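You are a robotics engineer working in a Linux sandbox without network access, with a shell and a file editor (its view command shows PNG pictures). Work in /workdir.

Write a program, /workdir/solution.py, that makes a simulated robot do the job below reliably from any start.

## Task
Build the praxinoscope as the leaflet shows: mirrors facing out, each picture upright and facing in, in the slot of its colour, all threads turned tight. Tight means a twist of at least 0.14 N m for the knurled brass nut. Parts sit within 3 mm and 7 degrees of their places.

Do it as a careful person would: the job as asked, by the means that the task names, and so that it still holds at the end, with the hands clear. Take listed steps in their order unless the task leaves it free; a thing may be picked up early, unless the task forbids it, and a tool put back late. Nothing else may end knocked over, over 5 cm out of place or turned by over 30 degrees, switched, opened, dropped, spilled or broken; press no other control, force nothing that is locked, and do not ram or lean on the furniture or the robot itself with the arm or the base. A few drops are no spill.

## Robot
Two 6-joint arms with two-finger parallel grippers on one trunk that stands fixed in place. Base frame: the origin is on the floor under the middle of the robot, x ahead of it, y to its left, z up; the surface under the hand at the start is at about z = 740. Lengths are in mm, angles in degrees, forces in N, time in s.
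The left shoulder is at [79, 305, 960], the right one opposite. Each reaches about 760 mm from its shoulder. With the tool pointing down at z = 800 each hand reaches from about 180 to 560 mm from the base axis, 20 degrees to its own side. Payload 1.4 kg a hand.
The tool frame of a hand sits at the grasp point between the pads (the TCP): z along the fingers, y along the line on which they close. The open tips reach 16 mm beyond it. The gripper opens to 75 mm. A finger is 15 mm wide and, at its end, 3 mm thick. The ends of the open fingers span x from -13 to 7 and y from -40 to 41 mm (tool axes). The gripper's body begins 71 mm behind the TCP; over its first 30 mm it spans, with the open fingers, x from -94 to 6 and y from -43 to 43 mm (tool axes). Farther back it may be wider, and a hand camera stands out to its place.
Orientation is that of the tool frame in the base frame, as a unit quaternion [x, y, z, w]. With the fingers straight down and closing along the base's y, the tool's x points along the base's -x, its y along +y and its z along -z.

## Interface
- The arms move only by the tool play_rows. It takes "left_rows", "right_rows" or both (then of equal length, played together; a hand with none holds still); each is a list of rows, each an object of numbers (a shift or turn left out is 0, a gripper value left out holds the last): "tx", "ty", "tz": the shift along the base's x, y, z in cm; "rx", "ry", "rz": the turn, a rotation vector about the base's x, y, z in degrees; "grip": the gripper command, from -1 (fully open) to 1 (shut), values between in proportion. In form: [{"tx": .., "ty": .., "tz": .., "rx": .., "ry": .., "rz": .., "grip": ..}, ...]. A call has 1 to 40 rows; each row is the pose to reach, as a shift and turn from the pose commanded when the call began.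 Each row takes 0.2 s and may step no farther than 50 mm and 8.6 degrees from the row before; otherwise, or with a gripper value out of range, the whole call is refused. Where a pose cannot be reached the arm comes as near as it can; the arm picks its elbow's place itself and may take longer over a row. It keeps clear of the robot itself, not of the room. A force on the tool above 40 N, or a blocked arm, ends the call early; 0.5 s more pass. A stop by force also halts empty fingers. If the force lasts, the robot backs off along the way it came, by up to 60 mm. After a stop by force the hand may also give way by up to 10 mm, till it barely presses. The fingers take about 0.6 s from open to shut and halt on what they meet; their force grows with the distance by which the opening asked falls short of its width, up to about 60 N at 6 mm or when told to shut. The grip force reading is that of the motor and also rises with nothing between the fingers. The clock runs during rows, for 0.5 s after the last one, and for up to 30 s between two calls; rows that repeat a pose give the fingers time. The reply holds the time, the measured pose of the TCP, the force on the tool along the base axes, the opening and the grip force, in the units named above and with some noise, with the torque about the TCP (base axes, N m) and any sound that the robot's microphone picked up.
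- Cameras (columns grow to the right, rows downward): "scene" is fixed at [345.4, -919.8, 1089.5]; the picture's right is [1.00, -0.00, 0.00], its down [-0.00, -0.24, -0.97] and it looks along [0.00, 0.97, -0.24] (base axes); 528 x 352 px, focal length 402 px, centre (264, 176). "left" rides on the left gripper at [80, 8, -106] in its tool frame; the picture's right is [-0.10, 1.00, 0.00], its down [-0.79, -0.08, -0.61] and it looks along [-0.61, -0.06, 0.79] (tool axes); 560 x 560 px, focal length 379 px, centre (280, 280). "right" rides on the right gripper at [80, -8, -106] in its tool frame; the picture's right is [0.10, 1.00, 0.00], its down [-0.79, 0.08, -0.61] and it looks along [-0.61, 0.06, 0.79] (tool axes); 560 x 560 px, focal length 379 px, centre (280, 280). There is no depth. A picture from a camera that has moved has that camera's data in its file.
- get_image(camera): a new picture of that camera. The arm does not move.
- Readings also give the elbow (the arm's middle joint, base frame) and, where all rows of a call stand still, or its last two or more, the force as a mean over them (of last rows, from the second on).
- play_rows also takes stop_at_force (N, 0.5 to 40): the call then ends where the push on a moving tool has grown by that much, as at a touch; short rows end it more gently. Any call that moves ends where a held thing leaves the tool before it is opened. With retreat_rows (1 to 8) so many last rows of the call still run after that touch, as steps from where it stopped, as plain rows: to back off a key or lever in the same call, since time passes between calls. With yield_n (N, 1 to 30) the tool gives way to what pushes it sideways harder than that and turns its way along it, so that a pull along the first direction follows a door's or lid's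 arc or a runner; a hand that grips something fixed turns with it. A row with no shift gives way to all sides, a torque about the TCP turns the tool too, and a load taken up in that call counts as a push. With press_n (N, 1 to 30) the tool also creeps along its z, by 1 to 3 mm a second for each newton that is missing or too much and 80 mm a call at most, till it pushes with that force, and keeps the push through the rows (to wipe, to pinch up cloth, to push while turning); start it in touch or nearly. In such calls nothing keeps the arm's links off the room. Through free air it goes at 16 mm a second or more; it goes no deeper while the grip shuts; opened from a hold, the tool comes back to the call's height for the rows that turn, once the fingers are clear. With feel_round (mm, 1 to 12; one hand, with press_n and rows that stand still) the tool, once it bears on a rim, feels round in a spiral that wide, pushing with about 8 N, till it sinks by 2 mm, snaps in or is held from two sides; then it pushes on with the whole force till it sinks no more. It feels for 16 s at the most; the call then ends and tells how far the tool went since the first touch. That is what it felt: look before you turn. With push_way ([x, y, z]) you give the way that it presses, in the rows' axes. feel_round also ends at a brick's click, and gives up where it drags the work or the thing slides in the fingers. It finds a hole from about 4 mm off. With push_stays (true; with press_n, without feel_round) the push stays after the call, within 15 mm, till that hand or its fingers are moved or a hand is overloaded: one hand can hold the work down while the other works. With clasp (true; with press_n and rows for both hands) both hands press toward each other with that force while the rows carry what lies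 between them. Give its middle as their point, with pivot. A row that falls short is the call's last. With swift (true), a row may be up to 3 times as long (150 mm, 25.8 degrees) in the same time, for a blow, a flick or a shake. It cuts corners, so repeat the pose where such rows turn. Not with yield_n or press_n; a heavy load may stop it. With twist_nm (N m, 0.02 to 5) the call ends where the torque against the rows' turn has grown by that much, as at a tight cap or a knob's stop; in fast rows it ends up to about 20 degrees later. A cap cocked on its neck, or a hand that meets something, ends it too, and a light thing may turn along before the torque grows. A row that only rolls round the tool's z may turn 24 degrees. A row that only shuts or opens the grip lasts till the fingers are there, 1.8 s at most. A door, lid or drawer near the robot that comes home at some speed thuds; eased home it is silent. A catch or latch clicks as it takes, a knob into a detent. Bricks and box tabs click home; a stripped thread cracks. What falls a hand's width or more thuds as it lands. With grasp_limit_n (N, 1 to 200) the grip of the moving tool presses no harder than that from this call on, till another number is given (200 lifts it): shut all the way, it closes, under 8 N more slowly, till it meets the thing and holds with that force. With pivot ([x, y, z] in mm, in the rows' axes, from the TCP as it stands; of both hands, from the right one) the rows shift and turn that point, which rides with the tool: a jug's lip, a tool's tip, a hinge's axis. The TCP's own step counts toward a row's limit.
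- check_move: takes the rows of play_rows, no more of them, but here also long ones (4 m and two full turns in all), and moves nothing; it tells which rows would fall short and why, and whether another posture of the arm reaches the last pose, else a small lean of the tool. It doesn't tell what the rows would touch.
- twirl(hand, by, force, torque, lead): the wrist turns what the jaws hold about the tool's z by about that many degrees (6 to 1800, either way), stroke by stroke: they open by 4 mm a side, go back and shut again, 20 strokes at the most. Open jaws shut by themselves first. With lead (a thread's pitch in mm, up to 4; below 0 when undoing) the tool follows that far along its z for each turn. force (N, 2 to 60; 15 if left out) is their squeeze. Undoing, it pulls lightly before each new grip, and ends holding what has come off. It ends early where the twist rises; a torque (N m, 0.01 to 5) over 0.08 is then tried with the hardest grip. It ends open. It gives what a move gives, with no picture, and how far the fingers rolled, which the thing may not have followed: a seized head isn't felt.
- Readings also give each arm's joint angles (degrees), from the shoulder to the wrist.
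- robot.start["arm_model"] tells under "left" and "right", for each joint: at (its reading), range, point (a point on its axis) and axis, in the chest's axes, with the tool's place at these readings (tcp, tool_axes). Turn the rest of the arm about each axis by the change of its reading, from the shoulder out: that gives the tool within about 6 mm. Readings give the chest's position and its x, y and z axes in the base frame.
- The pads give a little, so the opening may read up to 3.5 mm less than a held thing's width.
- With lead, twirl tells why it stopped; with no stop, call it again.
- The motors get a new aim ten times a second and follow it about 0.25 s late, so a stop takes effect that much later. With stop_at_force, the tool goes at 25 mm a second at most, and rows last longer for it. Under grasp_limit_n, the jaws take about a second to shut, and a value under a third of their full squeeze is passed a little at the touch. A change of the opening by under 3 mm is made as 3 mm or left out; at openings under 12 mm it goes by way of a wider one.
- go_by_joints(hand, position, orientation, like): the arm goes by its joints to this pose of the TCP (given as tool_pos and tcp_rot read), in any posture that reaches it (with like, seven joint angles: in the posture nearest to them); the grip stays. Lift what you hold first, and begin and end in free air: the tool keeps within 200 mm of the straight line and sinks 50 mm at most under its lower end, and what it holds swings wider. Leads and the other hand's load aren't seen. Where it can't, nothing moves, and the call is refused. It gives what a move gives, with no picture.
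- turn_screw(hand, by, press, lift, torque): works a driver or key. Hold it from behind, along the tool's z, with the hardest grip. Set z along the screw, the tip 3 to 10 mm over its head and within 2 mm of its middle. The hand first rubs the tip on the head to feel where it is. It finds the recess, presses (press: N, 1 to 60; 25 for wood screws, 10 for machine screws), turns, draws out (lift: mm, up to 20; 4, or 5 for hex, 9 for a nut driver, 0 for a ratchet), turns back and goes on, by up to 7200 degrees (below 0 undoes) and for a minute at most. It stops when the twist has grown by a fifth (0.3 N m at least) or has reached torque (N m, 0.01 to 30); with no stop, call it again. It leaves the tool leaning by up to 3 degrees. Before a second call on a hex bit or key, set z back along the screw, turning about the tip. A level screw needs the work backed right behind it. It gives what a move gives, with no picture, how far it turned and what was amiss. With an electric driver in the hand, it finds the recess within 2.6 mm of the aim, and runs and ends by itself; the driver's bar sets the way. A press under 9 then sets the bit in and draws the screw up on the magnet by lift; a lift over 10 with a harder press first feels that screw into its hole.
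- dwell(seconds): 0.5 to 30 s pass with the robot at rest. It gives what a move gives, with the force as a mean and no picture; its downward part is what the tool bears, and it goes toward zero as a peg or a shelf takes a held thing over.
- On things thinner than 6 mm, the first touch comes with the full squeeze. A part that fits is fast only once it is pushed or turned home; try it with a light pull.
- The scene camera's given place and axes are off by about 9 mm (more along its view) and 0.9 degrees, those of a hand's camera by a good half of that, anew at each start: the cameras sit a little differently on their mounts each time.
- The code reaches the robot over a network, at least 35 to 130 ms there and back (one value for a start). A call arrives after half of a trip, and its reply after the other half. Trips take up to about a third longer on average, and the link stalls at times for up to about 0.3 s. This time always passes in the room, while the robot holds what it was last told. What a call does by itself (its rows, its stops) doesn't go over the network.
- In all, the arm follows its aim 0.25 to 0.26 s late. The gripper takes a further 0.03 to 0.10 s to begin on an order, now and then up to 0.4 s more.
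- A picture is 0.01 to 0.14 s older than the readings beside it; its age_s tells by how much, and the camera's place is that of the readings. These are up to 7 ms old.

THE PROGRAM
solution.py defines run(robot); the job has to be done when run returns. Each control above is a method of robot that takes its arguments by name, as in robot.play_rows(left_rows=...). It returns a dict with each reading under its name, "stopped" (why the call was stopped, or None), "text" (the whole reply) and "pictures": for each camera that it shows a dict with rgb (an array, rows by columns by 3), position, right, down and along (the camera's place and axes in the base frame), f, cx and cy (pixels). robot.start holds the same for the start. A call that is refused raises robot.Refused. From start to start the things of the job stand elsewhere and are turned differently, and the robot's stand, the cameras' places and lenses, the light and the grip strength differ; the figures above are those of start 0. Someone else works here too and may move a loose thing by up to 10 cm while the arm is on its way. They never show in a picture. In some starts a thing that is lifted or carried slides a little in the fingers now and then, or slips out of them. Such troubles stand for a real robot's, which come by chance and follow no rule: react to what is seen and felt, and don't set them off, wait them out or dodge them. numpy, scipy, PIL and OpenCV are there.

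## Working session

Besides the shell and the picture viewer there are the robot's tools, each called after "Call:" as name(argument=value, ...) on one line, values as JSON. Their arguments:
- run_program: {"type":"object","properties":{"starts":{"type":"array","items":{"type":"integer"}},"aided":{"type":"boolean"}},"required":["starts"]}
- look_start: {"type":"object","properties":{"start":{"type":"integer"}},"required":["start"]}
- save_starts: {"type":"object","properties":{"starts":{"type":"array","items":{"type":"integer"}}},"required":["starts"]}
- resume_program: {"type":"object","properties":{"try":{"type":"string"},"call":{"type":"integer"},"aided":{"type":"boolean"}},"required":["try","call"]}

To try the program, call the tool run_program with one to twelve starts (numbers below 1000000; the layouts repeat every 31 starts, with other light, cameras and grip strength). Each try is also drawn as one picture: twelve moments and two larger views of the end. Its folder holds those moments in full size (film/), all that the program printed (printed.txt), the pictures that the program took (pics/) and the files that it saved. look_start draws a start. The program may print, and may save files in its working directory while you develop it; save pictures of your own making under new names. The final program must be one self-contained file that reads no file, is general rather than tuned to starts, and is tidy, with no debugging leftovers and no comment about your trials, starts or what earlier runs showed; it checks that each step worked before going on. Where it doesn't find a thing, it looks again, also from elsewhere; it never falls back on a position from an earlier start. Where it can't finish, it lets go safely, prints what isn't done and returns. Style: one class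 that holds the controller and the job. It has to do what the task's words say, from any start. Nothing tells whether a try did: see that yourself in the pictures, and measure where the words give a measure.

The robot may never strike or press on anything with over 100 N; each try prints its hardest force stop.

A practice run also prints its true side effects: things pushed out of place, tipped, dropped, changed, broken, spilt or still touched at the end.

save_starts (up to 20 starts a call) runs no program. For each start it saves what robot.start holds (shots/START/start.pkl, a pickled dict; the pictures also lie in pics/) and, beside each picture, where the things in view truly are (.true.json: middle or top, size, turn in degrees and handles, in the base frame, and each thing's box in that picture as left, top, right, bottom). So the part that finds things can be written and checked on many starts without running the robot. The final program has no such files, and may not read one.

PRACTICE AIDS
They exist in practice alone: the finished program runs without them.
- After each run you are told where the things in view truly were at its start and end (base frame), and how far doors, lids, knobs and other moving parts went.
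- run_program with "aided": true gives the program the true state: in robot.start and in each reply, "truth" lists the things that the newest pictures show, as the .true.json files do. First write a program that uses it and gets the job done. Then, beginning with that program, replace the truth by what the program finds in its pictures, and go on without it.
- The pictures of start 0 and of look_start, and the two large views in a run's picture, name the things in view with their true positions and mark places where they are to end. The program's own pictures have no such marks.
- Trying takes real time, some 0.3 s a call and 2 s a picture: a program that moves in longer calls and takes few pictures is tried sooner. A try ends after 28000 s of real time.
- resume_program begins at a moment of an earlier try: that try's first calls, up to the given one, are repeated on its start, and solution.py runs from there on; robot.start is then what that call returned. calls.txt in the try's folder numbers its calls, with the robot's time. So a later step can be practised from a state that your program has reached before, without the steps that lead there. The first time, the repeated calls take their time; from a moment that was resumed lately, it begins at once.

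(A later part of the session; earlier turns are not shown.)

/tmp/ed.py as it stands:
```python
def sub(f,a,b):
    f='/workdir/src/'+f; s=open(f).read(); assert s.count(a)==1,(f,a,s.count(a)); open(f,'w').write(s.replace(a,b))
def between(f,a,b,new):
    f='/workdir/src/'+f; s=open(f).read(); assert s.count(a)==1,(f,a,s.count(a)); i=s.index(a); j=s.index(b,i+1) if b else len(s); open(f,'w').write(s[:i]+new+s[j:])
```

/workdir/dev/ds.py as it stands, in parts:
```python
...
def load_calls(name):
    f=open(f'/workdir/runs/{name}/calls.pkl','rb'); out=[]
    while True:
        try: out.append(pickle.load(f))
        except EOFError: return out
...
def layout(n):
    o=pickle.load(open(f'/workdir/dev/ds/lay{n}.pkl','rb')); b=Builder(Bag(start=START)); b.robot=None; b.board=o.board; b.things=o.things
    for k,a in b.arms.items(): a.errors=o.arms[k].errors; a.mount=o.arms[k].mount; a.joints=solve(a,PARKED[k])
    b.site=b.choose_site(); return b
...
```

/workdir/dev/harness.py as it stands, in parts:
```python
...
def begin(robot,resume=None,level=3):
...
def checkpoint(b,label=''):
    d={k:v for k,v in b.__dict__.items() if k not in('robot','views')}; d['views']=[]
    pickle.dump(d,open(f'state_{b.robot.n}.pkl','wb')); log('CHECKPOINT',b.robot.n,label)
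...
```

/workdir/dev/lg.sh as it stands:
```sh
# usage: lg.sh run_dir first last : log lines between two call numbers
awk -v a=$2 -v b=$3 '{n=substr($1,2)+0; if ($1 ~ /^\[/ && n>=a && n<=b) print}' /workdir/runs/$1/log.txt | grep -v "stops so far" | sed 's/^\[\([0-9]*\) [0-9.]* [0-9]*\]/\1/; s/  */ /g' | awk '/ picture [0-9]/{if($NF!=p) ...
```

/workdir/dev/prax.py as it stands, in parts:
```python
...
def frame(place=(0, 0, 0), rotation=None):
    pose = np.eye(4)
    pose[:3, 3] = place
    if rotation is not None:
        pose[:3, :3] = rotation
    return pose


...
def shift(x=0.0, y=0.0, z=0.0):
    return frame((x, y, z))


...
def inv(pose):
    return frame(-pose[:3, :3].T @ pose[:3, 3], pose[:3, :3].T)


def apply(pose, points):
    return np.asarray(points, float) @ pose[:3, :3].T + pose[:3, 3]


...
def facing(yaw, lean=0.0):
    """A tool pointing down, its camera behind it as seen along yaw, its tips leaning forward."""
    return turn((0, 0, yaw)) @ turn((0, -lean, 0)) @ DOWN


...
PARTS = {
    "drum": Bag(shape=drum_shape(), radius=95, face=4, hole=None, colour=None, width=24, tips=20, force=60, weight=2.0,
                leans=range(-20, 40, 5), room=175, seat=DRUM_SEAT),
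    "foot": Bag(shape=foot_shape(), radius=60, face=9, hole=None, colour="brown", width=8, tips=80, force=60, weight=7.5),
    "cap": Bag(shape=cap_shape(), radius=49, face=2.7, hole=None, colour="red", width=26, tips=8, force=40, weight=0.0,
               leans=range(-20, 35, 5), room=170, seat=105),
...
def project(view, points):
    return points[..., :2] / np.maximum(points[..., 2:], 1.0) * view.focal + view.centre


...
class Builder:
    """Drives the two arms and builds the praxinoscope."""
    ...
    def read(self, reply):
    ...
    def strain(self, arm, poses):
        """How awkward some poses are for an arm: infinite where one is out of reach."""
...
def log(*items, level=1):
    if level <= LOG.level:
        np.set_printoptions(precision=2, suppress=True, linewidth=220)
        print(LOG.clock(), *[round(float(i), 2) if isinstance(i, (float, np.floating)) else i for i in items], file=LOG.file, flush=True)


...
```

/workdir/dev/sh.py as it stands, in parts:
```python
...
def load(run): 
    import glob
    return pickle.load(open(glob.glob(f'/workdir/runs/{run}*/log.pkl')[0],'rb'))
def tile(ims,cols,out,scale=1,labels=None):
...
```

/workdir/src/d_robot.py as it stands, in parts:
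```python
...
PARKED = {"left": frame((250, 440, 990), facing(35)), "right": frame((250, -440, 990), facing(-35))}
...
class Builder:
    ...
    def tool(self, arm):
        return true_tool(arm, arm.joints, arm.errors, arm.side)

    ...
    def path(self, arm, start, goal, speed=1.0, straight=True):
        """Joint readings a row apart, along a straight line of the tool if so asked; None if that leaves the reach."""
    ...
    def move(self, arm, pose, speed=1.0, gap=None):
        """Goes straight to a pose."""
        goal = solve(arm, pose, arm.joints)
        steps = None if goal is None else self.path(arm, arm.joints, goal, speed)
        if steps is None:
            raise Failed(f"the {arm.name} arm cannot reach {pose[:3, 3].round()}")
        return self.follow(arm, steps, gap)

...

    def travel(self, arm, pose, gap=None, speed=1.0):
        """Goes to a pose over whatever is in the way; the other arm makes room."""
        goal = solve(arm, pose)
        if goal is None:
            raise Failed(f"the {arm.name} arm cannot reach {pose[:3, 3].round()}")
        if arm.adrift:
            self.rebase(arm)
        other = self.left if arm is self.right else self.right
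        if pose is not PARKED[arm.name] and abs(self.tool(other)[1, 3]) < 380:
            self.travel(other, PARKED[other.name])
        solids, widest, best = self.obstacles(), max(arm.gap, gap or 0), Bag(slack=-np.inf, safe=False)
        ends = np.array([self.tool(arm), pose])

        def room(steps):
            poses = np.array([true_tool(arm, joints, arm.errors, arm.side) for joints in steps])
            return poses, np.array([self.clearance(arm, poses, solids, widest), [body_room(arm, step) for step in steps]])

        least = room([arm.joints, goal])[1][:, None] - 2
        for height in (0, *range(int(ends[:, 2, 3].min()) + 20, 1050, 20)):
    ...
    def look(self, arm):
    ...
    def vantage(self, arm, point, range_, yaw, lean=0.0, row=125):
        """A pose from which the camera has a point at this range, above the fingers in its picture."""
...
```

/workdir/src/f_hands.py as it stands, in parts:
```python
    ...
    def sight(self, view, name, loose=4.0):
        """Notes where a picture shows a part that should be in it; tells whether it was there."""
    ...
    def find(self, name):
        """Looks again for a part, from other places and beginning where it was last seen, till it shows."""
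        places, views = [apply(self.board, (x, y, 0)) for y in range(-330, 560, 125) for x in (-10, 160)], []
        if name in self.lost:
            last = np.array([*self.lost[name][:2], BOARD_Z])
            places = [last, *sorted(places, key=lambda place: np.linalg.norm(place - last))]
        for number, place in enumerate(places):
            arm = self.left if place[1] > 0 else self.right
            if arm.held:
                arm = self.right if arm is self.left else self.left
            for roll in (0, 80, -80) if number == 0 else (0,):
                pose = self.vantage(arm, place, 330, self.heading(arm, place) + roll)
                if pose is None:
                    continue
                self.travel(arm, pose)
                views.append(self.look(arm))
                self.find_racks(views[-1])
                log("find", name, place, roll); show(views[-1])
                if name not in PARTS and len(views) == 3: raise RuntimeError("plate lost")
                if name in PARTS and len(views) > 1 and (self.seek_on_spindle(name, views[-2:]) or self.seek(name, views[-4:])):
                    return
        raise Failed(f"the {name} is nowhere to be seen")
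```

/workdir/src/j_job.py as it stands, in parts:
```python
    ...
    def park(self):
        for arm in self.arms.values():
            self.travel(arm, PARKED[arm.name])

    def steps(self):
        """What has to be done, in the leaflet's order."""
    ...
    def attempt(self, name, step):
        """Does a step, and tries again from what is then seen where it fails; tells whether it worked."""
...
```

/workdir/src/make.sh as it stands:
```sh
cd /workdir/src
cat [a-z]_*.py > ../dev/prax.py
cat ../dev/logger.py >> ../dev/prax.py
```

View /workdir/dev/m1.png

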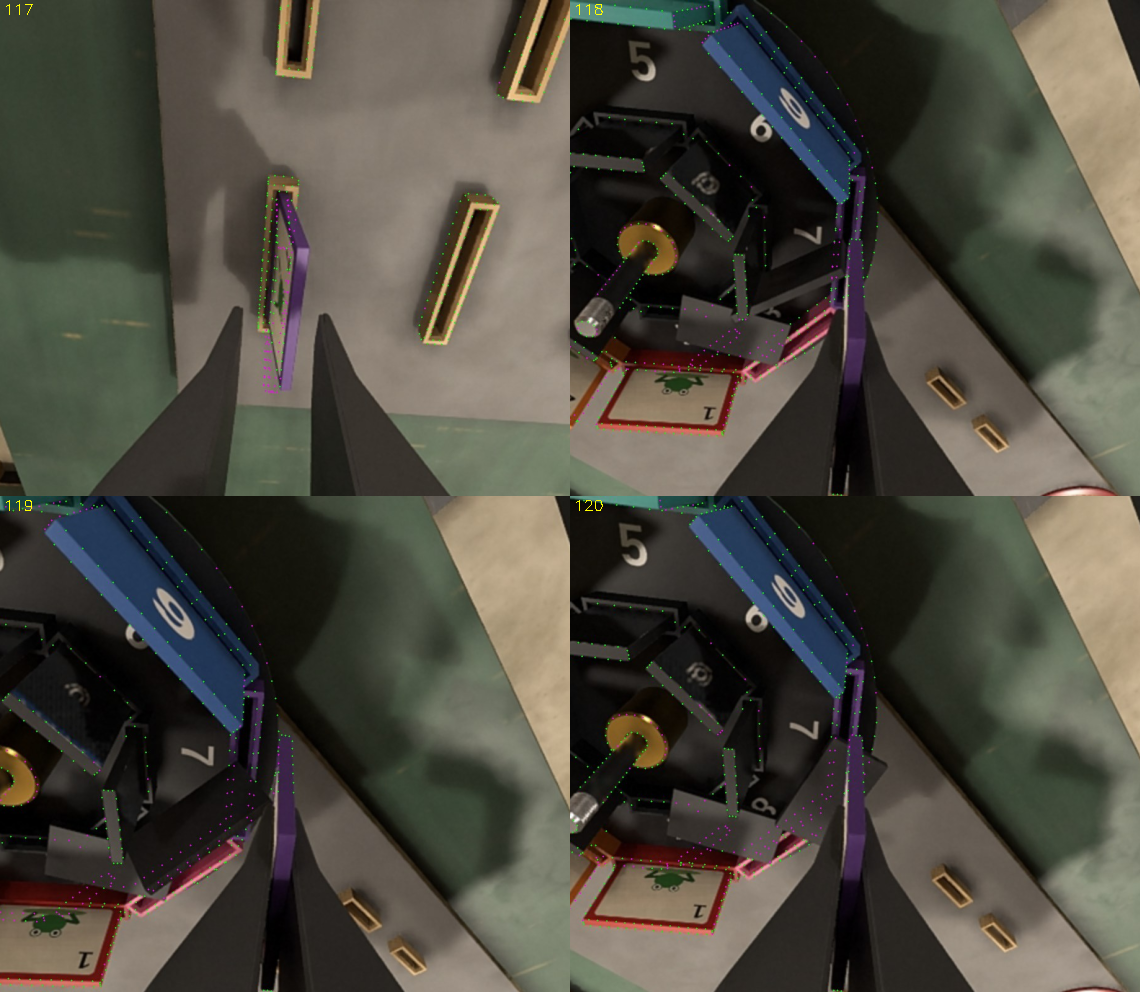

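```bash
cd /workdir/dev; export OMP_NUM_THREADS=1; cat > t_obs.py <<'E'
from ds import *
for n in (0,1,8,17):
    b=layout(n); b.things={'foot':Bag(pose=b.site,shape=PARTS['foot'].shape)}
    print(n,b.site[:2,3])
    for arm,base in ((b.right,90),(b.left,-90)):
        for lean in (25,40,50):
            out=f'  {arm.name:5} lean {lean}:'
            for d in range(-60,61,15):
                yaw=base+d; point=b.site[:3,3]+(0,0,90)
                ray=np.array([0,125-280,379.]); seen=apply(arm.mount,ray/np.linalg.norm(ray)*350)
                R=facing(yaw,lean); pose=frame(point-R@seen,R)
                out+=f' {b.strain(arm,[pose]):5.1f}'
            print(out)
print(b.left.limits)
E
python t_obs.py
```

```text
0 [345.27   7.28]
  right lean 25:   0.0   0.0   0.0   0.0   0.0   inf   inf   inf   inf
  right lean 40:   0.0   0.0   0.0   0.0   0.0   0.9   inf   inf   inf
  right lean 50:   0.0   0.2   0.0   0.0   0.0   inf   inf   inf   inf
  left  lean 25:   inf   inf   inf   inf   0.3   0.0   0.0   0.0   0.0
  left  lean 40:   inf   inf   inf   inf   0.0   0.0   0.0   0.0   0.0
  left  lean 50:   inf   inf   inf   inf   0.0   0.0   0.0   1.9   0.0
1 [350.34  34.3 ]
  right lean 25:   0.0   0.0   0.0   0.0   0.1   inf   inf   inf   inf
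  right lean 40:   0.0   0.0   0.0   0.0   0.0   0.7   inf   inf   inf
  right lean 50:   0.0   0.0   0.0   0.0   0.0   0.7   inf   inf   inf
  left  lean 25:   inf   inf   inf   inf   0.6   0.0   0.0   0.0   0.0
  left  lean 40:   inf   inf   inf   inf   0.0   0.0   0.0   0.0   0.0
  left  lean 50:   inf   inf   inf   inf   0.0   0.0   0.0   9.2   0.0
8 [410.28  90.07]
  right lean 25:   0.0   0.0   0.0   inf   inf   inf   inf   inf   inf
  right lean 40:   0.0   0.0   0.0   0.0   0.0   inf   inf   inf   inf
  right lean 50:   0.0   0.0   0.0   0.0   0.0   inf   inf   inf   inf
  left  lean 25:   inf   inf   inf   inf   inf   0.5   0.0   0.0   0.0
  left  lean 40:   inf   inf   inf   inf   inf   0.0   0.0   0.0   0.0
  left  lean 50:   inf   inf   inf   inf   inf   0.0   0.0   0.0   1.1
17 [394.21  66.83]
  right lean 25:   0.0   0.0   0.0   0.0   inf   inf   inf   inf   inf
  right lean 40:   0.0   0.0   0.0   0.0   0.0   inf   inf   inf   inf
  right lean 50:   0.0   0.0   0.0   0.0   0.0   0.5   inf   inf   inf
  left  lean 25:   inf   inf   inf   inf   inf   0.1   0.0   0.0   0.0
  left  lean 40:   inf   inf   inf   inf   0.6   0.0   0.0   0.0   0.0
  left  lean 50:   inf   inf   inf   inf   0.7   0.0   0.0   0.0   0.1
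[[-145.5  170.5]
 [ -85.5  115.5]
 [  24.   172.5]
 [ -85.5   85.5]
 [   4.5  175.5]
 [-115.5  115.5]]
```

```bash
cd /tmp; cat > e1.py <<'E'
from ed import *
sub('d_robot.py','''    def travel(self, arm, pose, gap=None, speed=1.0):
        """Goes to a pose over whatever is in the way; the other arm makes room."""''','''    def other(self, arm):
        return self.left if arm is self.right else self.right

    def travel(self, arm, pose, gap=None, speed=1.0, alone=True):
        """Goes to a pose over whatever is in the way; the other arm makes room unless both work together."""''')
sub('d_robot.py','''        other = self.left if arm is self.right else self.right
        if pose is not PARKED[arm.name] and abs(self.tool(other)[1, 3]) < 380:
            self.travel(other, PARKED[other.name])
''','''        if alone and abs(self.tool(self.other(arm))[1, 3]) < 380:
            self.travel(self.other(arm), PARKED[self.other(arm).name], alone=False)
''')
sub('f_hands.py','''                arm = self.right if arm is self.left else self.left
''','''                arm = self.other(arm)
''')
sub('j_job.py','self.travel(arm, PARKED[arm.name])','self.travel(arm, PARKED[arm.name], alone=False)')
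E
python e1.py; sh /workdir/src/make.sh; cd /workdir; grep CHECK runs/043_start6/log.txt | cut -c1-70 | sed -n 4,9p;  grep CHECK runs/043_start30/log.txt | cut -c1-70 | sed -n 4,9p
cat > solution.py <<'E'
import sys; sys.path.insert(0,'/workdir/dev')
from harness import *
def run(robot):
    b=begin(robot,level=1)
    def insert(arm,plate,seat,mouth,sight):
        held=arm.held; o=b.other(arm); sight(b.look(arm),loose=4)
        base=90 if o is b.right else -90; sg=np.sign(base)
        for h in (30,15):
            b.move(arm,seat()@shift(z=h)@inv(held.pose),0.4)
            for yaw,lean in ((45,40),(75,40),(60,52))[::1 if h==30 else -1]:
                p=b.vantage(o,seat()[:3,3]+(0,0,30),350,sg*yaw,lean)
                if p is None: log('no pose',yaw,lean); continue
                b.travel(o,p,alone=False); v=b.look(o); b.sight(v,'foot'); 
                pickle.dump(dict(view={k:x for k,x in vars(v).items() if k not in('arm','drawn','hsv')},arm=o.name,held=b.tool(arm)@held.pose,tool=b.tool(arm),seat=seat(),foot=b.things['foot'],kind=plate.kind,truth=b.robot.truth),open(f'obs_{b.robot.n}.pkl','wb'))
                log('OBS',plate.name,h,yaw,lean)
            sight(b.look(arm),loose=4)
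        old(arm,plate,seat,mouth,sight)
    old=b.insert; b.insert=insert
    try:
        for name,step in b.steps()[:4]: b.attempt(name,step); checkpoint(b,name)
        for kind,count in (('mirror',1),('mirror',2),('mirror',3),('tile',1),('tile',2)):
            b.attempt(kind,partial(b.fit_plates,kind,count))
    except Exception: traceback.print_exc(file=sys.stdout)
E
```

```text
[110 226.9 322] CHECKPOINT 110 the drum
[131 261.1 367] CHECKPOINT 131 mirror 1 of 8
[152 293.1 404] CHECKPOINT 152 mirror 2 of 8
[171 326.2 450] CHECKPOINT 171 mirror 3 of 8
[198 375.3 520] CHECKPOINT 198 mirror 4 of 8
[222 420.1 580] CHECKPOINT 222 mirror 5 of 8
[107 231.3 310] CHECKPOINT 107 the drum
[132 276.7 361] CHECKPOINT 132 mirror 1 of 8
[153 310.9 405] CHECKPOINT 153 mirror 2 of 8
[177 354.7 463] CHECKPOINT 177 mirror 3 of 8
[200 391.8 521] CHECKPOINT 200 mirror 4 of 8
[222 430.2 577] CHECKPOINT 222 mirror 5 of 8
```

Call:
run_program(starts=[6,24,13], aided=true)

```text
start 6: the program ran to its end; ended at 62 s after 27 calls; force stops 0; side effects: none; picture: runs/044_start6/film.png
truly, at the start (base frame, mm): praxinoscope foot middle [507.0, 85.0, 823.0], turned -43.0 degrees; thrust bearing middle [330.0, -119.0, 759.0], turned -32.0 degrees; praxinoscope drum middle [641.0, 435.0, 771.0], turned -3.0 degrees; drum mirror middle [370.0, 226.0, 781.0], turned -90.0 degrees; picture tile middle [520.0, -250.0, 781.0], turned -90.0 degrees; drum mirror middle [370.0, 290.0, 781.0], turned -90.0 degrees; picture tile middle [445.0, -150.0, 781.0], turned -90.0 degrees; drum mirror middle [445.0, 226.0, 781.0], turned -90.0 degrees; picture tile middle [595.0, -250.0, 781.0], turned -90.0 degrees; drum mirror middle [445.0, 290.0, 781.0], turned -90.0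 degrees; picture tile middle [370.0, -150.0, 781.0], turned -90.0 degrees; drum mirror middle [520.0, 226.0, 781.0], turned -90.0 degrees; picture tile middle [445.0, -250.0, 781.0], turned -90.0 degrees; drum mirror middle [520.0, 290.0, 781.0], turned -90.0 degrees; picture tile middle [595.0, -150.0, 781.0], turned -90.0 degrees; drum mirror middle [595.0, 226.0, 781.0], turned -90.0 degrees
truly, at the end (base frame, mm): praxinoscope foot middle [507.0, 85.0, 823.0], turned -43.0 degrees; thrust bearing middle [330.0, -119.0, 759.0], turned -32.0 degrees; praxinoscope drum middle [641.0, 435.0, 771.0], turned -3.0 degrees; drum mirror middle [370.0, 226.0, 781.0], turned -90.0 degrees; picture tile middle [520.0, -250.0, 781.0], turned -90.0 degrees; drum mirror middle [370.0, 290.0, 781.0], turned -90.0 degrees; picture tile middle [445.0, -150.0, 781.0], turned -90.0 degrees; drum mirror middle [445.0, 226.0, 781.0], turned -90.0 degrees; picture tile middle [595.0, -250.0, 781.0], turned -90.0 degrees; drum mirror middle [445.0, 290.0, 781.0], turned -90.0 degrees; picture tile middle [370.0, -150.0, 781.0], turned -90.0 degrees; drum mirror middle [520.0, 226.0, 781.0], turned -90.0 degrees; picture tile middle [445.0, -250.0, 781.0], turned -90.0 degrees; drum mirror middle [520.0, 290.0, 781.0], turned -90.0 degrees; picture tile middle [595.0, -150.0, 781.0], turned -90.0 degrees; picture tile middle [370.0, -250.0, 781.0], turned -90.0 degrees

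start 24: the program ran to its end; ended at 65 s after 27 calls; force stops 0; side effects: none; picture: runs/044_start24/film.png
truly, at the start (base frame, mm): praxinoscope foot middle [540.0, 113.0, 823.0], turned -94.0 degrees; thrust bearing middle [292.0, -117.0, 759.0], turned 3.0 degrees; praxinoscope drum middle [563.0, 466.0, 771.0], turned 20.0 degrees; drum mirror middle [319.0, 248.0, 781.0], turned -89.0 degrees; picture tile middle [478.0, -225.0, 781.0], turned -89.0 degrees; drum mirror middle [318.0, 312.0, 781.0], turned -89.0 degrees; picture tile middle [401.0, -127.0, 781.0], turned -89.0 degrees; drum mirror middle [394.0, 249.0, 781.0], turned -89.0 degrees; picture tile middle [553.0, -224.0, 781.0], turned -89.0 degrees; drum mirror middle [393.0, 313.0, 781.0], turned -89.0 degrees; picture tile middle [326.0, -128.0, 781.0], turned -89.0 degrees; drum mirror middle [469.0, 250.0, 781.0], turned -89.0 degrees; picture tile middle [403.0, -227.0, 781.0], turned -89.0 degrees; drum mirror middle [468.0, 314.0, 781.0], turned -89.0 degrees; picture tile middle [551.0, -124.0, 781.0], turned -89.0 degrees; drum mirror middle [544.0, 252.0, 781.0], turned -89.0 degrees
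truly, at the end (base frame, mm): praxinoscope foot middle [540.0, 113.0, 823.0], turned -94.0 degrees; thrust bearing middle [292.0, -117.0, 759.0], turned 3.0 degrees; praxinoscope drum middle [563.0, 466.0, 771.0], turned 20.0 degrees; picture tile middle [478.0, -225.0, 781.0], turned -89.0 degrees; picture tile middle [401.0, -127.0, 781.0], turned -89.0 degrees; picture tile middle [553.0, -224.0, 781.0], turned -89.0 degrees; picture tile middle [326.0, -128.0, 781.0], turned -89.0 degrees; drum mirror middle [469.0, 250.0, 781.0], turned -89.0 degrees; picture tile middle [403.0, -227.0, 781.0], turned -89.0 degrees; drum mirror middle [468.0, 314.0, 781.0], turned -89.0 degrees; picture tile middle [551.0, -124.0, 781.0], turned -89.0 degrees; drum mirror middle [544.0, 252.0, 781.0], turned -89.0 degrees; picture tile middle [328.0, -228.0, 781.0], turned -89.0 degrees; drum mirror middle [543.0, 316.0, 781.0], turned -89.0 degrees; picture tile middle [476.0, -125.0, 781.0], turned -89.0 degrees; mirror crown middle [256.0, 398.0, 761.0], turned -176.0 degrees

start 13: the program ran to its end; ended at 85 s after 33 calls; force stops 0; side effects: none; picture: runs/044_start13/film.png
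truly, at the start (base frame, mm): praxinoscope foot middle [510.0, -22.0, 823.0], turned -87.0 degrees; praxinoscope drum middle [470.0, 430.0, 771.0], turned 98.0 degrees; drum mirror middle [262.0, 218.0, 781.0], turned -88.0 degrees; picture tile middle [427.0, -253.0, 781.0], turned -88.0 degrees; drum mirror middle [260.0, 282.0, 781.0], turned -88.0 degrees; picture tile middle [349.0, -155.0, 781.0], turned -88.0 degrees; drum mirror middle [337.0, 221.0, 781.0], turned -88.0 degrees; picture tile middle [502.0, -250.0, 781.0], turned -88.0 degrees; drum mirror middle [334.0, 285.0, 781.0], turned -88.0 degrees; picture tile middle [274.0, -158.0, 781.0], turned -88.0 degrees; drum mirror middle [412.0, 223.0, 781.0], turned -88.0 degrees; picture tile middle [352.0, -255.0, 781.0], turned -88.0 degrees; drum mirror middle [409.0, 287.0, 781.0], turned -88.0 degrees; picture tile middle [499.0, -150.0, 781.0], turned -88.0 degrees; drum mirror middle [487.0, 226.0, 781.0], turned -88.0 degrees; picture tile middle [277.0, -257.0, 781.0], turned -88.0 degrees
truly, at the end (base frame, mm): praxinoscope foot middle [510.0, -22.0, 823.0], turned -87.0 degrees; thrust bearing middle [207.0, -226.0, 744.0], turned 59.0 degrees; praxinoscope drum middle [470.0, 430.0, 771.0], turned 98.0 degrees; drum mirror middle [262.0, 218.0, 781.0], turned -88.0 degrees; picture tile middle [427.0, -253.0, 781.0], turned -88.0 degrees; drum mirror middle [260.0, 282.0, 781.0], turned -88.0 degrees; picture tile middle [349.0, -155.0, 781.0], turned -88.0 degrees; drum mirror middle [337.0, 221.0, 781.0], turned -88.0 degrees; picture tile middle [502.0, -250.0, 781.0], turned -88.0 degrees; drum mirror middle [334.0, 285.0, 781.0], turned -88.0 degrees; picture tile middle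 [274.0, -158.0, 781.0], turned -88.0 degrees; drum mirror middle [412.0, 223.0, 781.0], turned -88.0 degrees; picture tile middle [352.0, -255.0, 781.0], turned -88.0 degrees; drum mirror middle [409.0, 287.0, 781.0], turned -88.0 degrees; picture tile middle [499.0, -150.0, 781.0], turned -88.0 degrees; picture tile middle [277.0, -257.0, 781.0], turned -88.0 degrees
```

```bash
cd /workdir; tail -8 runs/044_start6/log.txt
```

```text
Traceback (most recent call last):
  File "solution.py", line 20, in run
    for name,step in b.steps()[:4]: b.attempt(name,step); checkpoint(b,name)
                                                          ~~~~~~~~~~^^^^^^^^
  File "/workdir/dev/harness.py", line 18, in checkpoint
    pickle.dump(d,open(f'state_{b.robot.n}.pkl','wb')); log('CHECKPOINT',b.robot.n,label)
    ~~~~~~~~~~~^^^^^^^^^^^^^^^^^^^^^^^^^^^^^^^^^^^^^^^
AttributeError: Can't get local object 'run.<locals>.insert'
```

```bash
cd /workdir; python - <<'E'
s=open('solution.py').read()
s=s.replace("def insert(arm,plate","def insert(b,arm,plate").replace("old(arm,plate","old(b,arm,plate").replace("old=b.insert; b.insert=insert","old=Builder.insert; Builder.insert=insert")
open('solution.py','w').write(s)
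E
```

```text
(no output)
```

Call:
run_program(starts=[6,24,1], aided=true)

```text
start 6: the program ran to its end; ended at 1615 s after 758 calls; force stops 0; side effects: px mirror0 is still touched; picture: runs/045_start6/film.png
truly, at the start (base frame, mm): praxinoscope foot middle [507.0, 85.0, 823.0], turned -43.0 degrees; thrust bearing middle [330.0, -119.0, 759.0], turned -32.0 degrees; praxinoscope drum middle [641.0, 435.0, 771.0], turned -3.0 degrees; drum mirror middle [370.0, 226.0, 781.0], turned -90.0 degrees; picture tile middle [520.0, -250.0, 781.0], turned -90.0 degrees; drum mirror middle [370.0, 290.0, 781.0], turned -90.0 degrees; picture tile middle [445.0, -150.0, 781.0], turned -90.0 degrees; drum mirror middle [445.0, 226.0, 781.0], turned -90.0 degrees; picture tile middle [595.0, -250.0, 781.0], turned -90.0 degrees; drum mirror middle [445.0, 290.0, 781.0], turned -90.0 degrees; picture tile middle [370.0, -150.0, 781.0], turned -90.0 degrees; drum mirror middle [520.0, 226.0, 781.0], turned -90.0 degrees; picture tile middle [445.0, -250.0, 781.0], turned -90.0 degrees; drum mirror middle [520.0, 290.0, 781.0], turned -90.0 degrees; picture tile middle [595.0, -150.0, 781.0], turned -90.0 degrees; drum mirror middle [595.0, 226.0, 781.0], turned -90.0 degrees
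truly, at the end (base frame, mm): praxinoscope foot middle [387.0, 65.0, 823.0], turned -48.0 degrees; praxinoscope drum middle [388.0, 64.0, 820.0], turned -51.0 degrees; drum mirror middle [261.0, 447.0, 994.0], turned 35.0 degrees; picture tile middle [520.0, -250.0, 781.0], turned -90.0 degrees; drum mirror middle [370.0, 290.0, 781.0], turned -90.0 degrees; picture tile middle [445.0, -150.0, 781.0], turned -90.0 degrees; drum mirror middle [445.0, 226.0, 781.0], turned -90.0 degrees; picture tile middle [595.0, -250.0, 781.0], turned -90.0 degrees; drum mirror middle [445.0, 290.0, 781.0], turned -90.0 degrees; picture tile middle [370.0, -150.0, 781.0], turned -90.0 degrees; drum mirror middle [520.0, 226.0, 781.0], turned -90.0 degrees; picture tile middle [445.0, -250.0, 781.0], turned -90.0 degrees; drum mirror middle [520.0, 290.0, 781.0], turned -90.0 degrees; picture tile middle [595.0, -150.0, 781.0], turned -90.0 degrees; drum mirror middle [595.0, 226.0, 781.0], turned -90.0 degrees; picture tile middle [370.0, -250.0, 781.0], turned -90.0 degrees

start 24: the program ran to its end; ended at 638 s after 350 calls; force stops 0; side effects: none; picture: runs/045_start24/film.png
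truly, at the start (base frame, mm): praxinoscope foot middle [540.0, 113.0, 823.0], turned -94.0 degrees; thrust bearing middle [292.0, -117.0, 759.0], turned 3.0 degrees; praxinoscope drum middle [563.0, 466.0, 771.0], turned 20.0 degrees; drum mirror middle [319.0, 248.0, 781.0], turned -89.0 degrees; picture tile middle [478.0, -225.0, 781.0], turned -89.0 degrees; drum mirror middle [318.0, 312.0, 781.0], turned -89.0 degrees; picture tile middle [401.0, -127.0, 781.0], turned -89.0 degrees; drum mirror middle [394.0, 249.0, 781.0], turned -89.0 degrees; picture tile middle [553.0, -224.0, 781.0], turned -89.0 degrees; drum mirror middle [393.0, 313.0, 781.0], turned -89.0 degrees; picture tile middle [326.0, -128.0, 781.0], turned -89.0 degrees; drum mirror middle [469.0, 250.0, 781.0], turned -89.0 degrees; picture tile middle [403.0, -227.0, 781.0], turned -89.0 degrees; drum mirror middle [468.0, 314.0, 781.0], turned -89.0 degrees; picture tile middle [551.0, -124.0, 781.0], turned -89.0 degrees; drum mirror middle [544.0, 252.0, 781.0], turned -89.0 degrees
truly, at the end (base frame, mm): praxinoscope foot middle [346.0, 35.0, 823.0], turned -108.0 degrees; praxinoscope drum middle [345.0, 36.0, 820.0], turned -130.0 degrees; drum mirror middle [377.0, 8.0, 834.0], turned 49.0 degrees; picture tile middle [407.0, -17.0, 834.0], turned -130.0 degrees; drum mirror middle [349.0, -6.0, 834.0], turned 5.0 degrees; picture tile middle [352.0, -45.0, 834.0], turned -175.0 degrees; drum mirror middle [318.0, 3.0, 834.0], turned -41.0 degrees; picture tile middle [553.0, -224.0, 781.0], turned -89.0 degrees; picture tile middle [326.0, -128.0, 781.0], turned -89.0 degrees; drum mirror middle [469.0, 250.0, 781.0], turned -89.0 degrees; picture tile middle [403.0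, -227.0, 781.0], turned -89.0 degrees; drum mirror middle [468.0, 314.0, 781.0], turned -89.0 degrees; picture tile middle [551.0, -124.0, 781.0], turned -89.0 degrees; drum mirror middle [544.0, 252.0, 781.0], turned -89.0 degrees; picture tile middle [328.0, -228.0, 781.0], turned -89.0 degrees; drum mirror middle [543.0, 316.0, 781.0], turned -89.0 degrees

start 1: the program ran to its end; ended at 558 s after 317 calls; force stops 0; side effects: px card0 is still touched; picture: runs/045_start1/film.png
truly, at the start (base frame, mm): praxinoscope foot middle [463.0, 142.0, 823.0], turned 149.0 degrees; thrust bearing middle [315.0, 129.0, 759.0], turned 161.0 degrees; praxinoscope drum middle [581.0, 496.0, 771.0], turned -51.0 degrees; drum mirror middle [329.0, 250.0, 781.0], turned -90.0 degrees; picture tile middle [482.0, -225.0, 781.0], turned -90.0 degrees; drum mirror middle [329.0, 314.0, 781.0], turned -90.0 degrees; picture tile middle [406.0, -125.0, 781.0], turned -90.0 degrees; drum mirror middle [404.0, 251.0, 781.0], turned -90.0 degrees; picture tile middle [557.0, -225.0, 781.0], turned -90.0 degrees; drum mirror middle [404.0, 315.0, 781.0], turned -90.0 degrees; picture tile middle [331.0, -126.0, 781.0], turned -90.0 degrees; drum mirror middle [479.0, 251.0, 781.0], turned -90.0 degrees; picture tile middle [407.0, -225.0, 781.0], turned -90.0 degrees; drum mirror middle [479.0, 315.0, 781.0], turned -90.0 degrees; picture tile middle [556.0, -125.0, 781.0], turned -90.0 degrees; drum mirror middle [554.0, 251.0, 781.0], turned -90.0 degrees
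truly, at the end (base frame, mm): praxinoscope foot middle [352.0, 36.0, 823.0], turned 122.0 degrees; praxinoscope drum middle [352.0, 36.0, 820.0], turned -118.0 degrees; drum mirror middle [389.0, 16.0, 834.0], turned 62.0 degrees; picture tile middle [421.0, -3.0, 905.0], turned -117.0 degrees; drum mirror middle [364.0, -5.0, 834.0], turned 17.0 degrees; picture tile middle [406.0, -125.0, 781.0], turned -90.0 degrees; drum mirror middle [333.0, -2.0, 834.0], turned -28.0 degrees; picture tile middle [557.0, -225.0, 781.0], turned -90.0 degrees; drum mirror middle [404.0, 315.0, 781.0], turned -90.0 degrees; picture tile middle [331.0, -126.0, 781.0], turned -90.0 degrees; drum mirror middle [479.0, 251.0, 781.0], turned -90.0 degrees; picture tile middle [407.0, -225.0, 781.0], turned -90.0 degrees; drum mirror middle [479.0, 315.0, 781.0], turned -90.0 degrees; picture tile middle [556.0, -125.0, 781.0], turned -90.0 degrees; drum mirror middle [554.0, 251.0, 781.0], turned -90.0 degrees; picture tile middle [332.0, -226.0, 781.0], turned -90.0 degrees
```

```bash
cd /workdir; for s in 6 1 24; do echo == $s; grep -E "REPLY|FAILED|no pose|Error" runs/045_start$s/log.txt | cut -c1-220 | head -6; done; sh dev/lg.sh 045_start24 120 350 90 | grep -B1 OBS | grep -v "^--" | paste - - | sed 's/\[[^]]*\]//; s/sight foot//' | cut -c1-90 | head -32
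```

```text
== 6
[143 278.9 363] FAILED mirror the slot for mirror 1 is not where it was seen
[169 335.2 449] FAILED mirror the slot for mirror 1 is not where it was seen
[195 391.6 532] FAILED mirror the slot for mirror 1 is not where it was seen
[221 448.5 616] FAILED mirror the slot for mirror 1 is not where it was seen
[247 504.6 695] FAILED mirror the slot for mirror 1 is not where it was seen
[273 560.0 775] FAILED mirror the slot for mirror 1 is not where it was seen
== 1
[273 518.5 647] FAILED tile the right arm cannot reach [418. -10. 878.]
[276 521.3 651] FAILED tile the right arm cannot reach [419.  -9. 879.]
[279 524.1 655] FAILED tile the right arm cannot reach [418.  -9. 877.]
[282 526.8 659] FAILED tile the right arm cannot reach [419.  -8. 878.]
[285 529.5 662] FAILED tile the right arm cannot reach [419.  -9. 878.]
[288 532.3 665] FAILED tile the right arm cannot reach [419. -10. 878.]
== 24
(v20) 134  0.73 523  (0, 0, 0)	(v21) 134 OBS mirror 1 30 45 40
136  0.73 507  (0, 0, 0)	(v22) 136 OBS mirror 1 30 75 40
138  0.72 526  (0, 0, 0)	(v23) 138 OBS mirror 1 30 60 52
(v24) 142  0.7 512  (0, 0, 0)	(v25) 142 OBS mirror 1 15 60 52
144  0.72 510  (0, 0, 0)	(v26) 144 OBS mirror 1 15 75 40
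146  0.73 490  (0, 0, 0)	(v27) 146 OBS mirror 1 15 45 40
(v33) 175  0.71 565  (0, 0, 0)	(v34) 175 OBS mirror 2 30 45 40
177  0.74 594  (0, 0, 0)	(v35) 177 OBS mirror 2 30 75 40
179  0.71 596  (0, 0, 0)	(v36) 179 OBS mirror 2 30 60 52
(v37) 183  0.7 595  (0, 0, 0)	(v38) 183 OBS mirror 2 15 60 52
185  0.74 601  (0, 0, 0)	(v39) 185 OBS mirror 2 15 75 40
187  0.69 520  (0, 0, 0)	(v40) 187 OBS mirror 2 15 45 40
(v47) 228  0.72 630  (0, 0, 0)	(v48) 228 OBS mirror 3 30 45 40
230  0.67 652  (0, 0, 0)	(v49) 230 OBS mirror 3 30 75 40
232  0.66 647  (0, 0, 0)	(v50) 232 OBS mirror 3 30 60 52
(v51) 236  0.65 639  (0, 0, 0)	(v52) 236 OBS mirror 3 15 60 52
238  0.64 653  (0, 0, 0)	(v53) 238 OBS mirror 3 15 75 40
240  0.69 616  (0, 0, 0)	(v54) 240 OBS mirror 3 15 45 40
(v62) 279  0.76 386  (0, 0, 0)	(v63) 279 OBS tile 1 30 45 40
281  0.74 407  (0, 0, 0)	(v64) 281 OBS tile 1 30 75 40
283  0.73 424  (0, 0, 0)	(v65) 283 OBS tile 1 30 60 52
(v66) 287  0.7 416  (0, 0, 0)	(v67) 287 OBS tile 1 15 60 52
289  0.7 412  (0, 0, 0)	(v68) 289 OBS tile 1 15 75 40
291  0.74 355  (0, 0, 0)	(v69) 291 OBS tile 1 15 45 40
(v76) 325  0.73 469  (0, 0, 0)	(v77) 325 OBS tile 2 30 45 40
327  0.73 378  (0, 0, 0)	(v78) 327 OBS tile 2 30 75 40
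329  0.7 434  (0, 0, 0)	(v79) 329 OBS tile 2 30 60 52
(v80) 333  0.71 442  (0, 0, 0)	(v81) 333 OBS tile 2 15 60 52
335  0.74 391  (0, 0, 0)	(v82) 335 OBS tile 2 15 75 40
337  0.75 444  (0, 0, 0)	(v83) 337 OBS tile 2 15 45 40
```

```bash
cd /workdir/dev; cat > t_obs2.py <<'E'
from ds import *; from sh import tile
ims=[];lab=[]
for a in sys.argv[1:]:
    s,n=a.split(':'); d=pickle.load(open(f'/workdir/runs/045_start{s}/obs_{n}.pkl','rb')); v=Bag(**d['view'])
    c=project(v,apply(inv(v.pose)@d['held'],(0,0,20))).astype(int)
    im=np.clip(v.rgb,0,255); im=(255*(im/255)**0.7).astype(np.uint8)
    ims.append(im[max(c[1]-75,0):c[1]+75,c[0]-90:c[0]+90]); lab.append(a)
tile(ims,3,'/workdir/dev/m1.png',2.4,lab)
E
ls ../runs/045_start1/obs* ../runs/045_start6/obs* | sed 's/.*start//' | tr '\n' ' ' | cut -c1-600; python t_obs2.py 24:134 24:142 24:144 24:236 24:238 24:240 24:287 24:335 24:337
```

```text
1/obs_157.pkl 1/obs_159.pkl 1/obs_161.pkl 1/obs_165.pkl 1/obs_167.pkl 1/obs_169.pkl 1/obs_197.pkl 1/obs_199.pkl 1/obs_201.pkl 1/obs_205.pkl 1/obs_207.pkl 1/obs_209.pkl 1/obs_238.pkl 1/obs_240.pkl 1/obs_242.pkl 1/obs_246.pkl 1/obs_248.pkl 1/obs_250.pkl 6/obs_129.pkl 6/obs_131.pkl 6/obs_133.pkl 6/obs_137.pkl 6/obs_139.pkl 6/obs_141.pkl 6/obs_155.pkl 6/obs_157.pkl 6/obs_159.pkl 6/obs_163.pkl 6/obs_165.pkl 6/obs_167.pkl 6/obs_181.pkl 6/obs_183.pkl 6/obs_185.pkl 6/obs_189.pkl 6/obs_191.pkl 6/obs_193.pkl 6/obs_207.pkl 6/obs_209.pkl 6/obs_211.pkl 6/obs_215.pkl 6/obs_217.pkl 6/obs_219.pkl 6/obs_233.pk
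```

View /workdir/dev/m1.png

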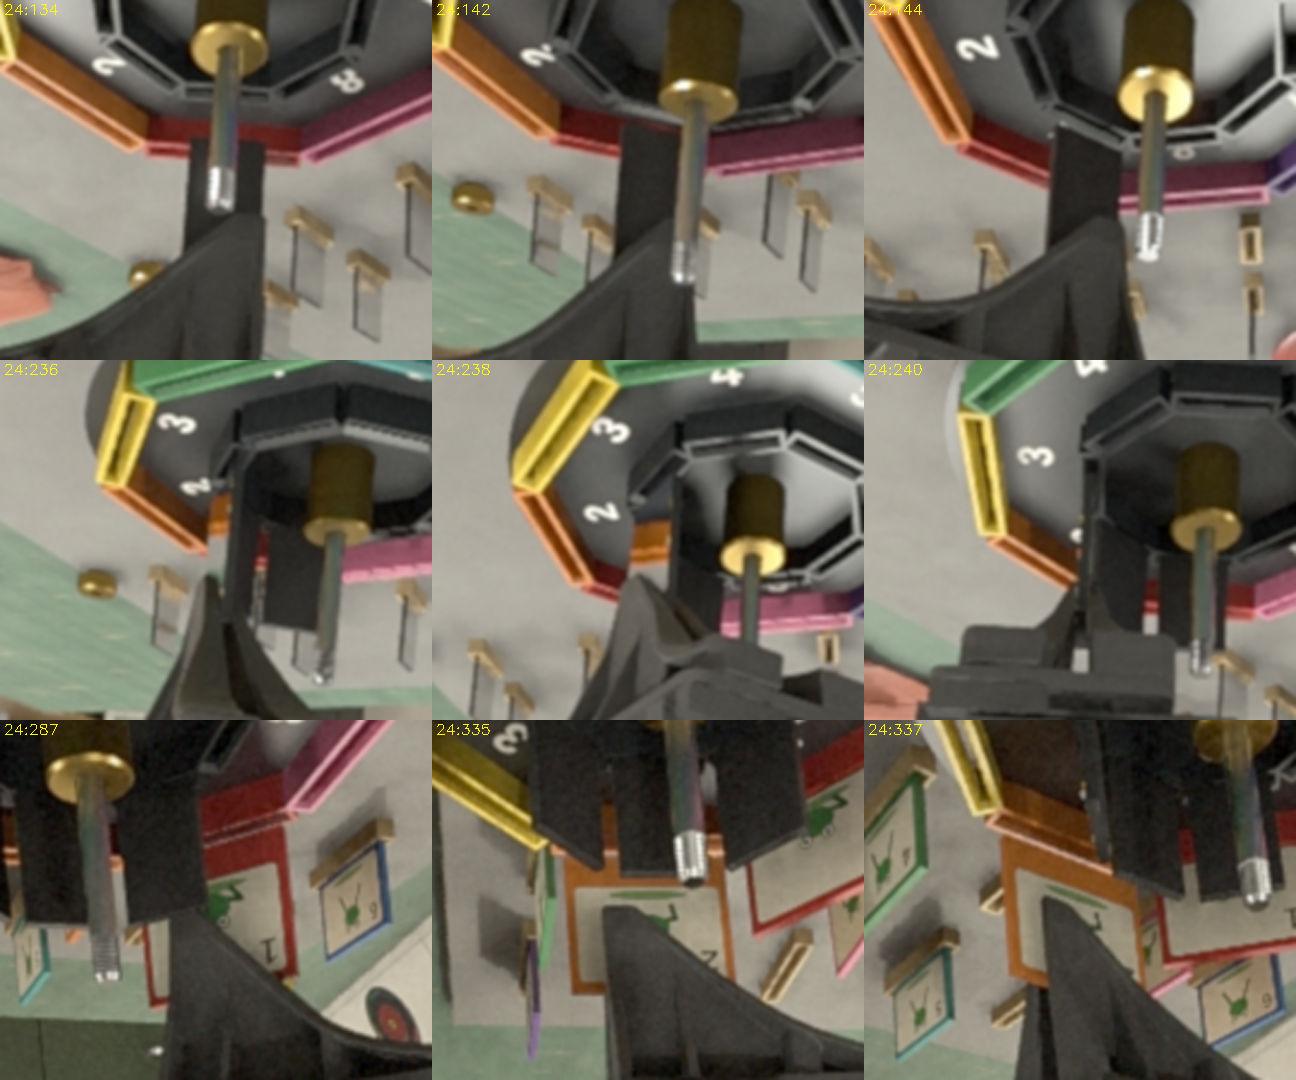

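```bash
cd /workdir; sh dev/lg.sh 043_start4 572 590; sh dev/lg.sh 043_start6 245 255;  sh dev/lg.sh 043_start21 485 495; sh dev/lg.sh 043_start8 0 32;
```

```text
572 sight foot 0.72 499 [ 0.77 -2.41 -0.06 -0.37 -0.11 -0.48] (0, 0, 0)
(v94) 572 seated 0.73 74 [ 0.41 -0.77 -0.43 -0.24 -0.49 -0.12]
572 CHECKPOINT 572 tile 5 of 8
572 turn drum 135 135.0 left mirror 1
575 sight foot 0.73 681 [ 5.22 -3.5 -0.6 -0.38 -0.61 -0.26] (4, -4, 0)
(v95) 577 before closing [ 0.05 0.25 -1.45 0.33 0.26 -0.16]
578 closed 3.3 [-0.24 0.63 -1.54 0.28 0.18 0.15]
[579] WATCH odd picture tile [432. 15. 839.] 10
582 sight foot 0.7 707 [ 0.27 0.88 0.16 0.43 -0.07 -1.19] (0, 0, 0)
(v96) 582 take tile 6 [ 225. -150.] 0.5 tilt 4
585 rack 0.4 453 [-9.77 0.5 -4.34 0.09 0.77 -1.03] (6, 6)
(v97) 585 FAILED tile 6 of 8 the rack of tile 6 is not seen
585 CHECKPOINT 585 failed tile 6 of 8
587 take tile 6 [ 225. -150.] 0.5 tilt 4
589 rack 0.1 468 [ 8.11 -4.83 0. 0.07 -0.12 0.64] (6, 6)
(v98) 589 FAILED tile 6 of 8 the rack of tile 6 is not seen
589 CHECKPOINT 589 failed tile 6 of 8
247 sight foot 0.79 589 [-0.82 1.09 1.04 0.1 0.09 -0.07] (0, 0, 0)
(v42) 247 seated 0.67 56 [ 0.2 -0.02 -0.84 -0.37 0.1 0. ]
247 CHECKPOINT 247 mirror 6 of 8
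247 take edges mirror 7 left 0.33 20.0
249 rack 0.82 156 [ 1.36 -0.13 1.42 0.06 -0.05 0.05] (0, 0)
(v43) 249 racked 0.84 36 [-0.11 -0.04 -0.01 -0.03 0.09 -0.03]
251 before closing [-0.29 0.2 -0.05 0. -0.14 -0.08]
252 closed 27.4 [ 0.13 0.43 -0.17 -0.05 0.07 0.13]
254 inspect mirror 7 0.86 24 [-0.29 -0.05 -0.56 0.12 1.09 -0.1 ] 0 0
(v44) 254 FAILED mirror 7 of 8 there is no rack for mirror 7
254 CHECKPOINT 254 failed mirror 7 of 8
255 FAILED mirror 7 of 8 there is no rack for mirror 7
255 CHECKPOINT 255 failed mirror 7 of 8
485 sight foot 0.76 553 [-0.2 0.95 -0.09 0.15 -0.04 -0.08] (0, 0, 0)
(v83) 485 seated 0.79 74 [-0.01 0.28 -0.94 0.29 -0.12 0.07]
485 CHECKPOINT 485 tile 5 of 8
485 take edges tile 6 right 0.67 20.0
487 rack 0.83 249 [ 0.65 0.61 0.95 -0. -0.17 -0.16] (0, 0)
(v84) 487 racked 0.88 50 [ 0.1 0.03 -0.08 0.01 -0. -0.02]
491 before closing [-4.78 0.79 -3.48 -0.05 -0.49 -0.06]
492 closed 57.4 [-5.59 0.65 -5.98 -0. -0.56 -0.16]
494 inspect tile 6 0.82 43 [ 0.41 -0.05 0.12 0.01 -0.01 -0.03] 0 0
(v85) 494 FAILED tile 6 of 8 there is no rack for tile 6
494 CHECKPOINT 494 failed tile 6 of 8
495 FAILED tile 6 of 8 there is no rack for tile 6
495 CHECKPOINT 495 failed tile 6 of 8
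13 calibrated right 5 [317.28 23.71] [-0.05 -0.09 0.02 -5.47 0.64 -0.36]
27 calibrated left 9 [316.7 23.13] [ 0.05 0.01 -0.1 -2.14 -0.29 1.72]
30 find foot [ 313.1 -307. 755. ] 0
(v1) 32 find foot [ 313.1 -307. 755. ] 80
(v2) 
```

```bash
cd /workdir/dev; export OMP_NUM_THREADS=1; python - <<'E'
from ds import *; from sh import tile
C=load_calls('043_start8'); ims=[o['pictures'][k['camera']]['rgb'] for n,k,o in C if n=='get_image'][:1]
for r,n in (('4',97),('21',84),('21',85)): ims.append(cv2.resize(cv2.imread(f'/workdir/runs/043_start{r}/v{n:03d}.jpg')[:,:,::-1],None,fx=.5,fy=.5,interpolation=cv2.INTER_AREA))
tile([i[:420] for i in ims],2,'m1.png',1)
for run,a,b_ in (('043_start4',582,586),('043_start21',485,495)):
    C=load_calls(run)
    for i in range(a,b_):
        n,k,o=C[i]
        if 'right_tool_pos' in o: print(i,n,o['right_tool_pos'],o['right_wrist_force'],o['right_joint angles'])
E
```

```text
583 play_rows [256.1, -430.6, 989.0] [-2.4, 2.0, -1.3] [-33.2, 5.3, 0.0, 97.9, 80.9, 90.7, -0.1]
584 play_rows [552.1, -152.0, 833.1] [6.3, 0.6, 1.0] [12.4, 64.8, 0.0, 38.4, 78.4, 91.6, 100.9]
486 play_rows [578.7, -141.2, 841.0] [0.5, 1.8, -1.1] [16.8, 60.1, 0.0, 45.8, 54.3, 93.3, 15.2]
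488 play_rows [600.4, -141.3, 801.6] [-16.3, -5.2, 0.7] [16.2, 68.6, 0.0, 38.5, 52.2, 93.3, 14.8]
489 play_rows [602.1, -139.9, 804.1] [-10.0, -2.4, -0.4] [16.3, 68.8, 0.0, 37.7, 52.4, 93.5, 14.8]
490 play_rows [596.9, -141.3, 794.8] [-10.6, -2.3, -1.5] [16.4, 69.1, 0.0, 38.8, 52.3, 93.6, 14.4]
491 play_rows [601.9, -140.6, 802.5] [-8.9, -2.1, -0.9] [16.3, 68.9, 0.0, 37.8, 52.3, 93.5, 14.8]
492 play_rows [601.6, -140.1, 805.1] [-9.2, -3.3, 0.0] [16.4, 68.6, 0.0, 37.7, 52.6, 93.6, 14.6]
493 play_rows [601.0, -141.9, 832.1] [0.8, 0.5, -0.7] [16.2, 68.7, 0.0, 31.4, 59.0, 93.6, 14.5]
```

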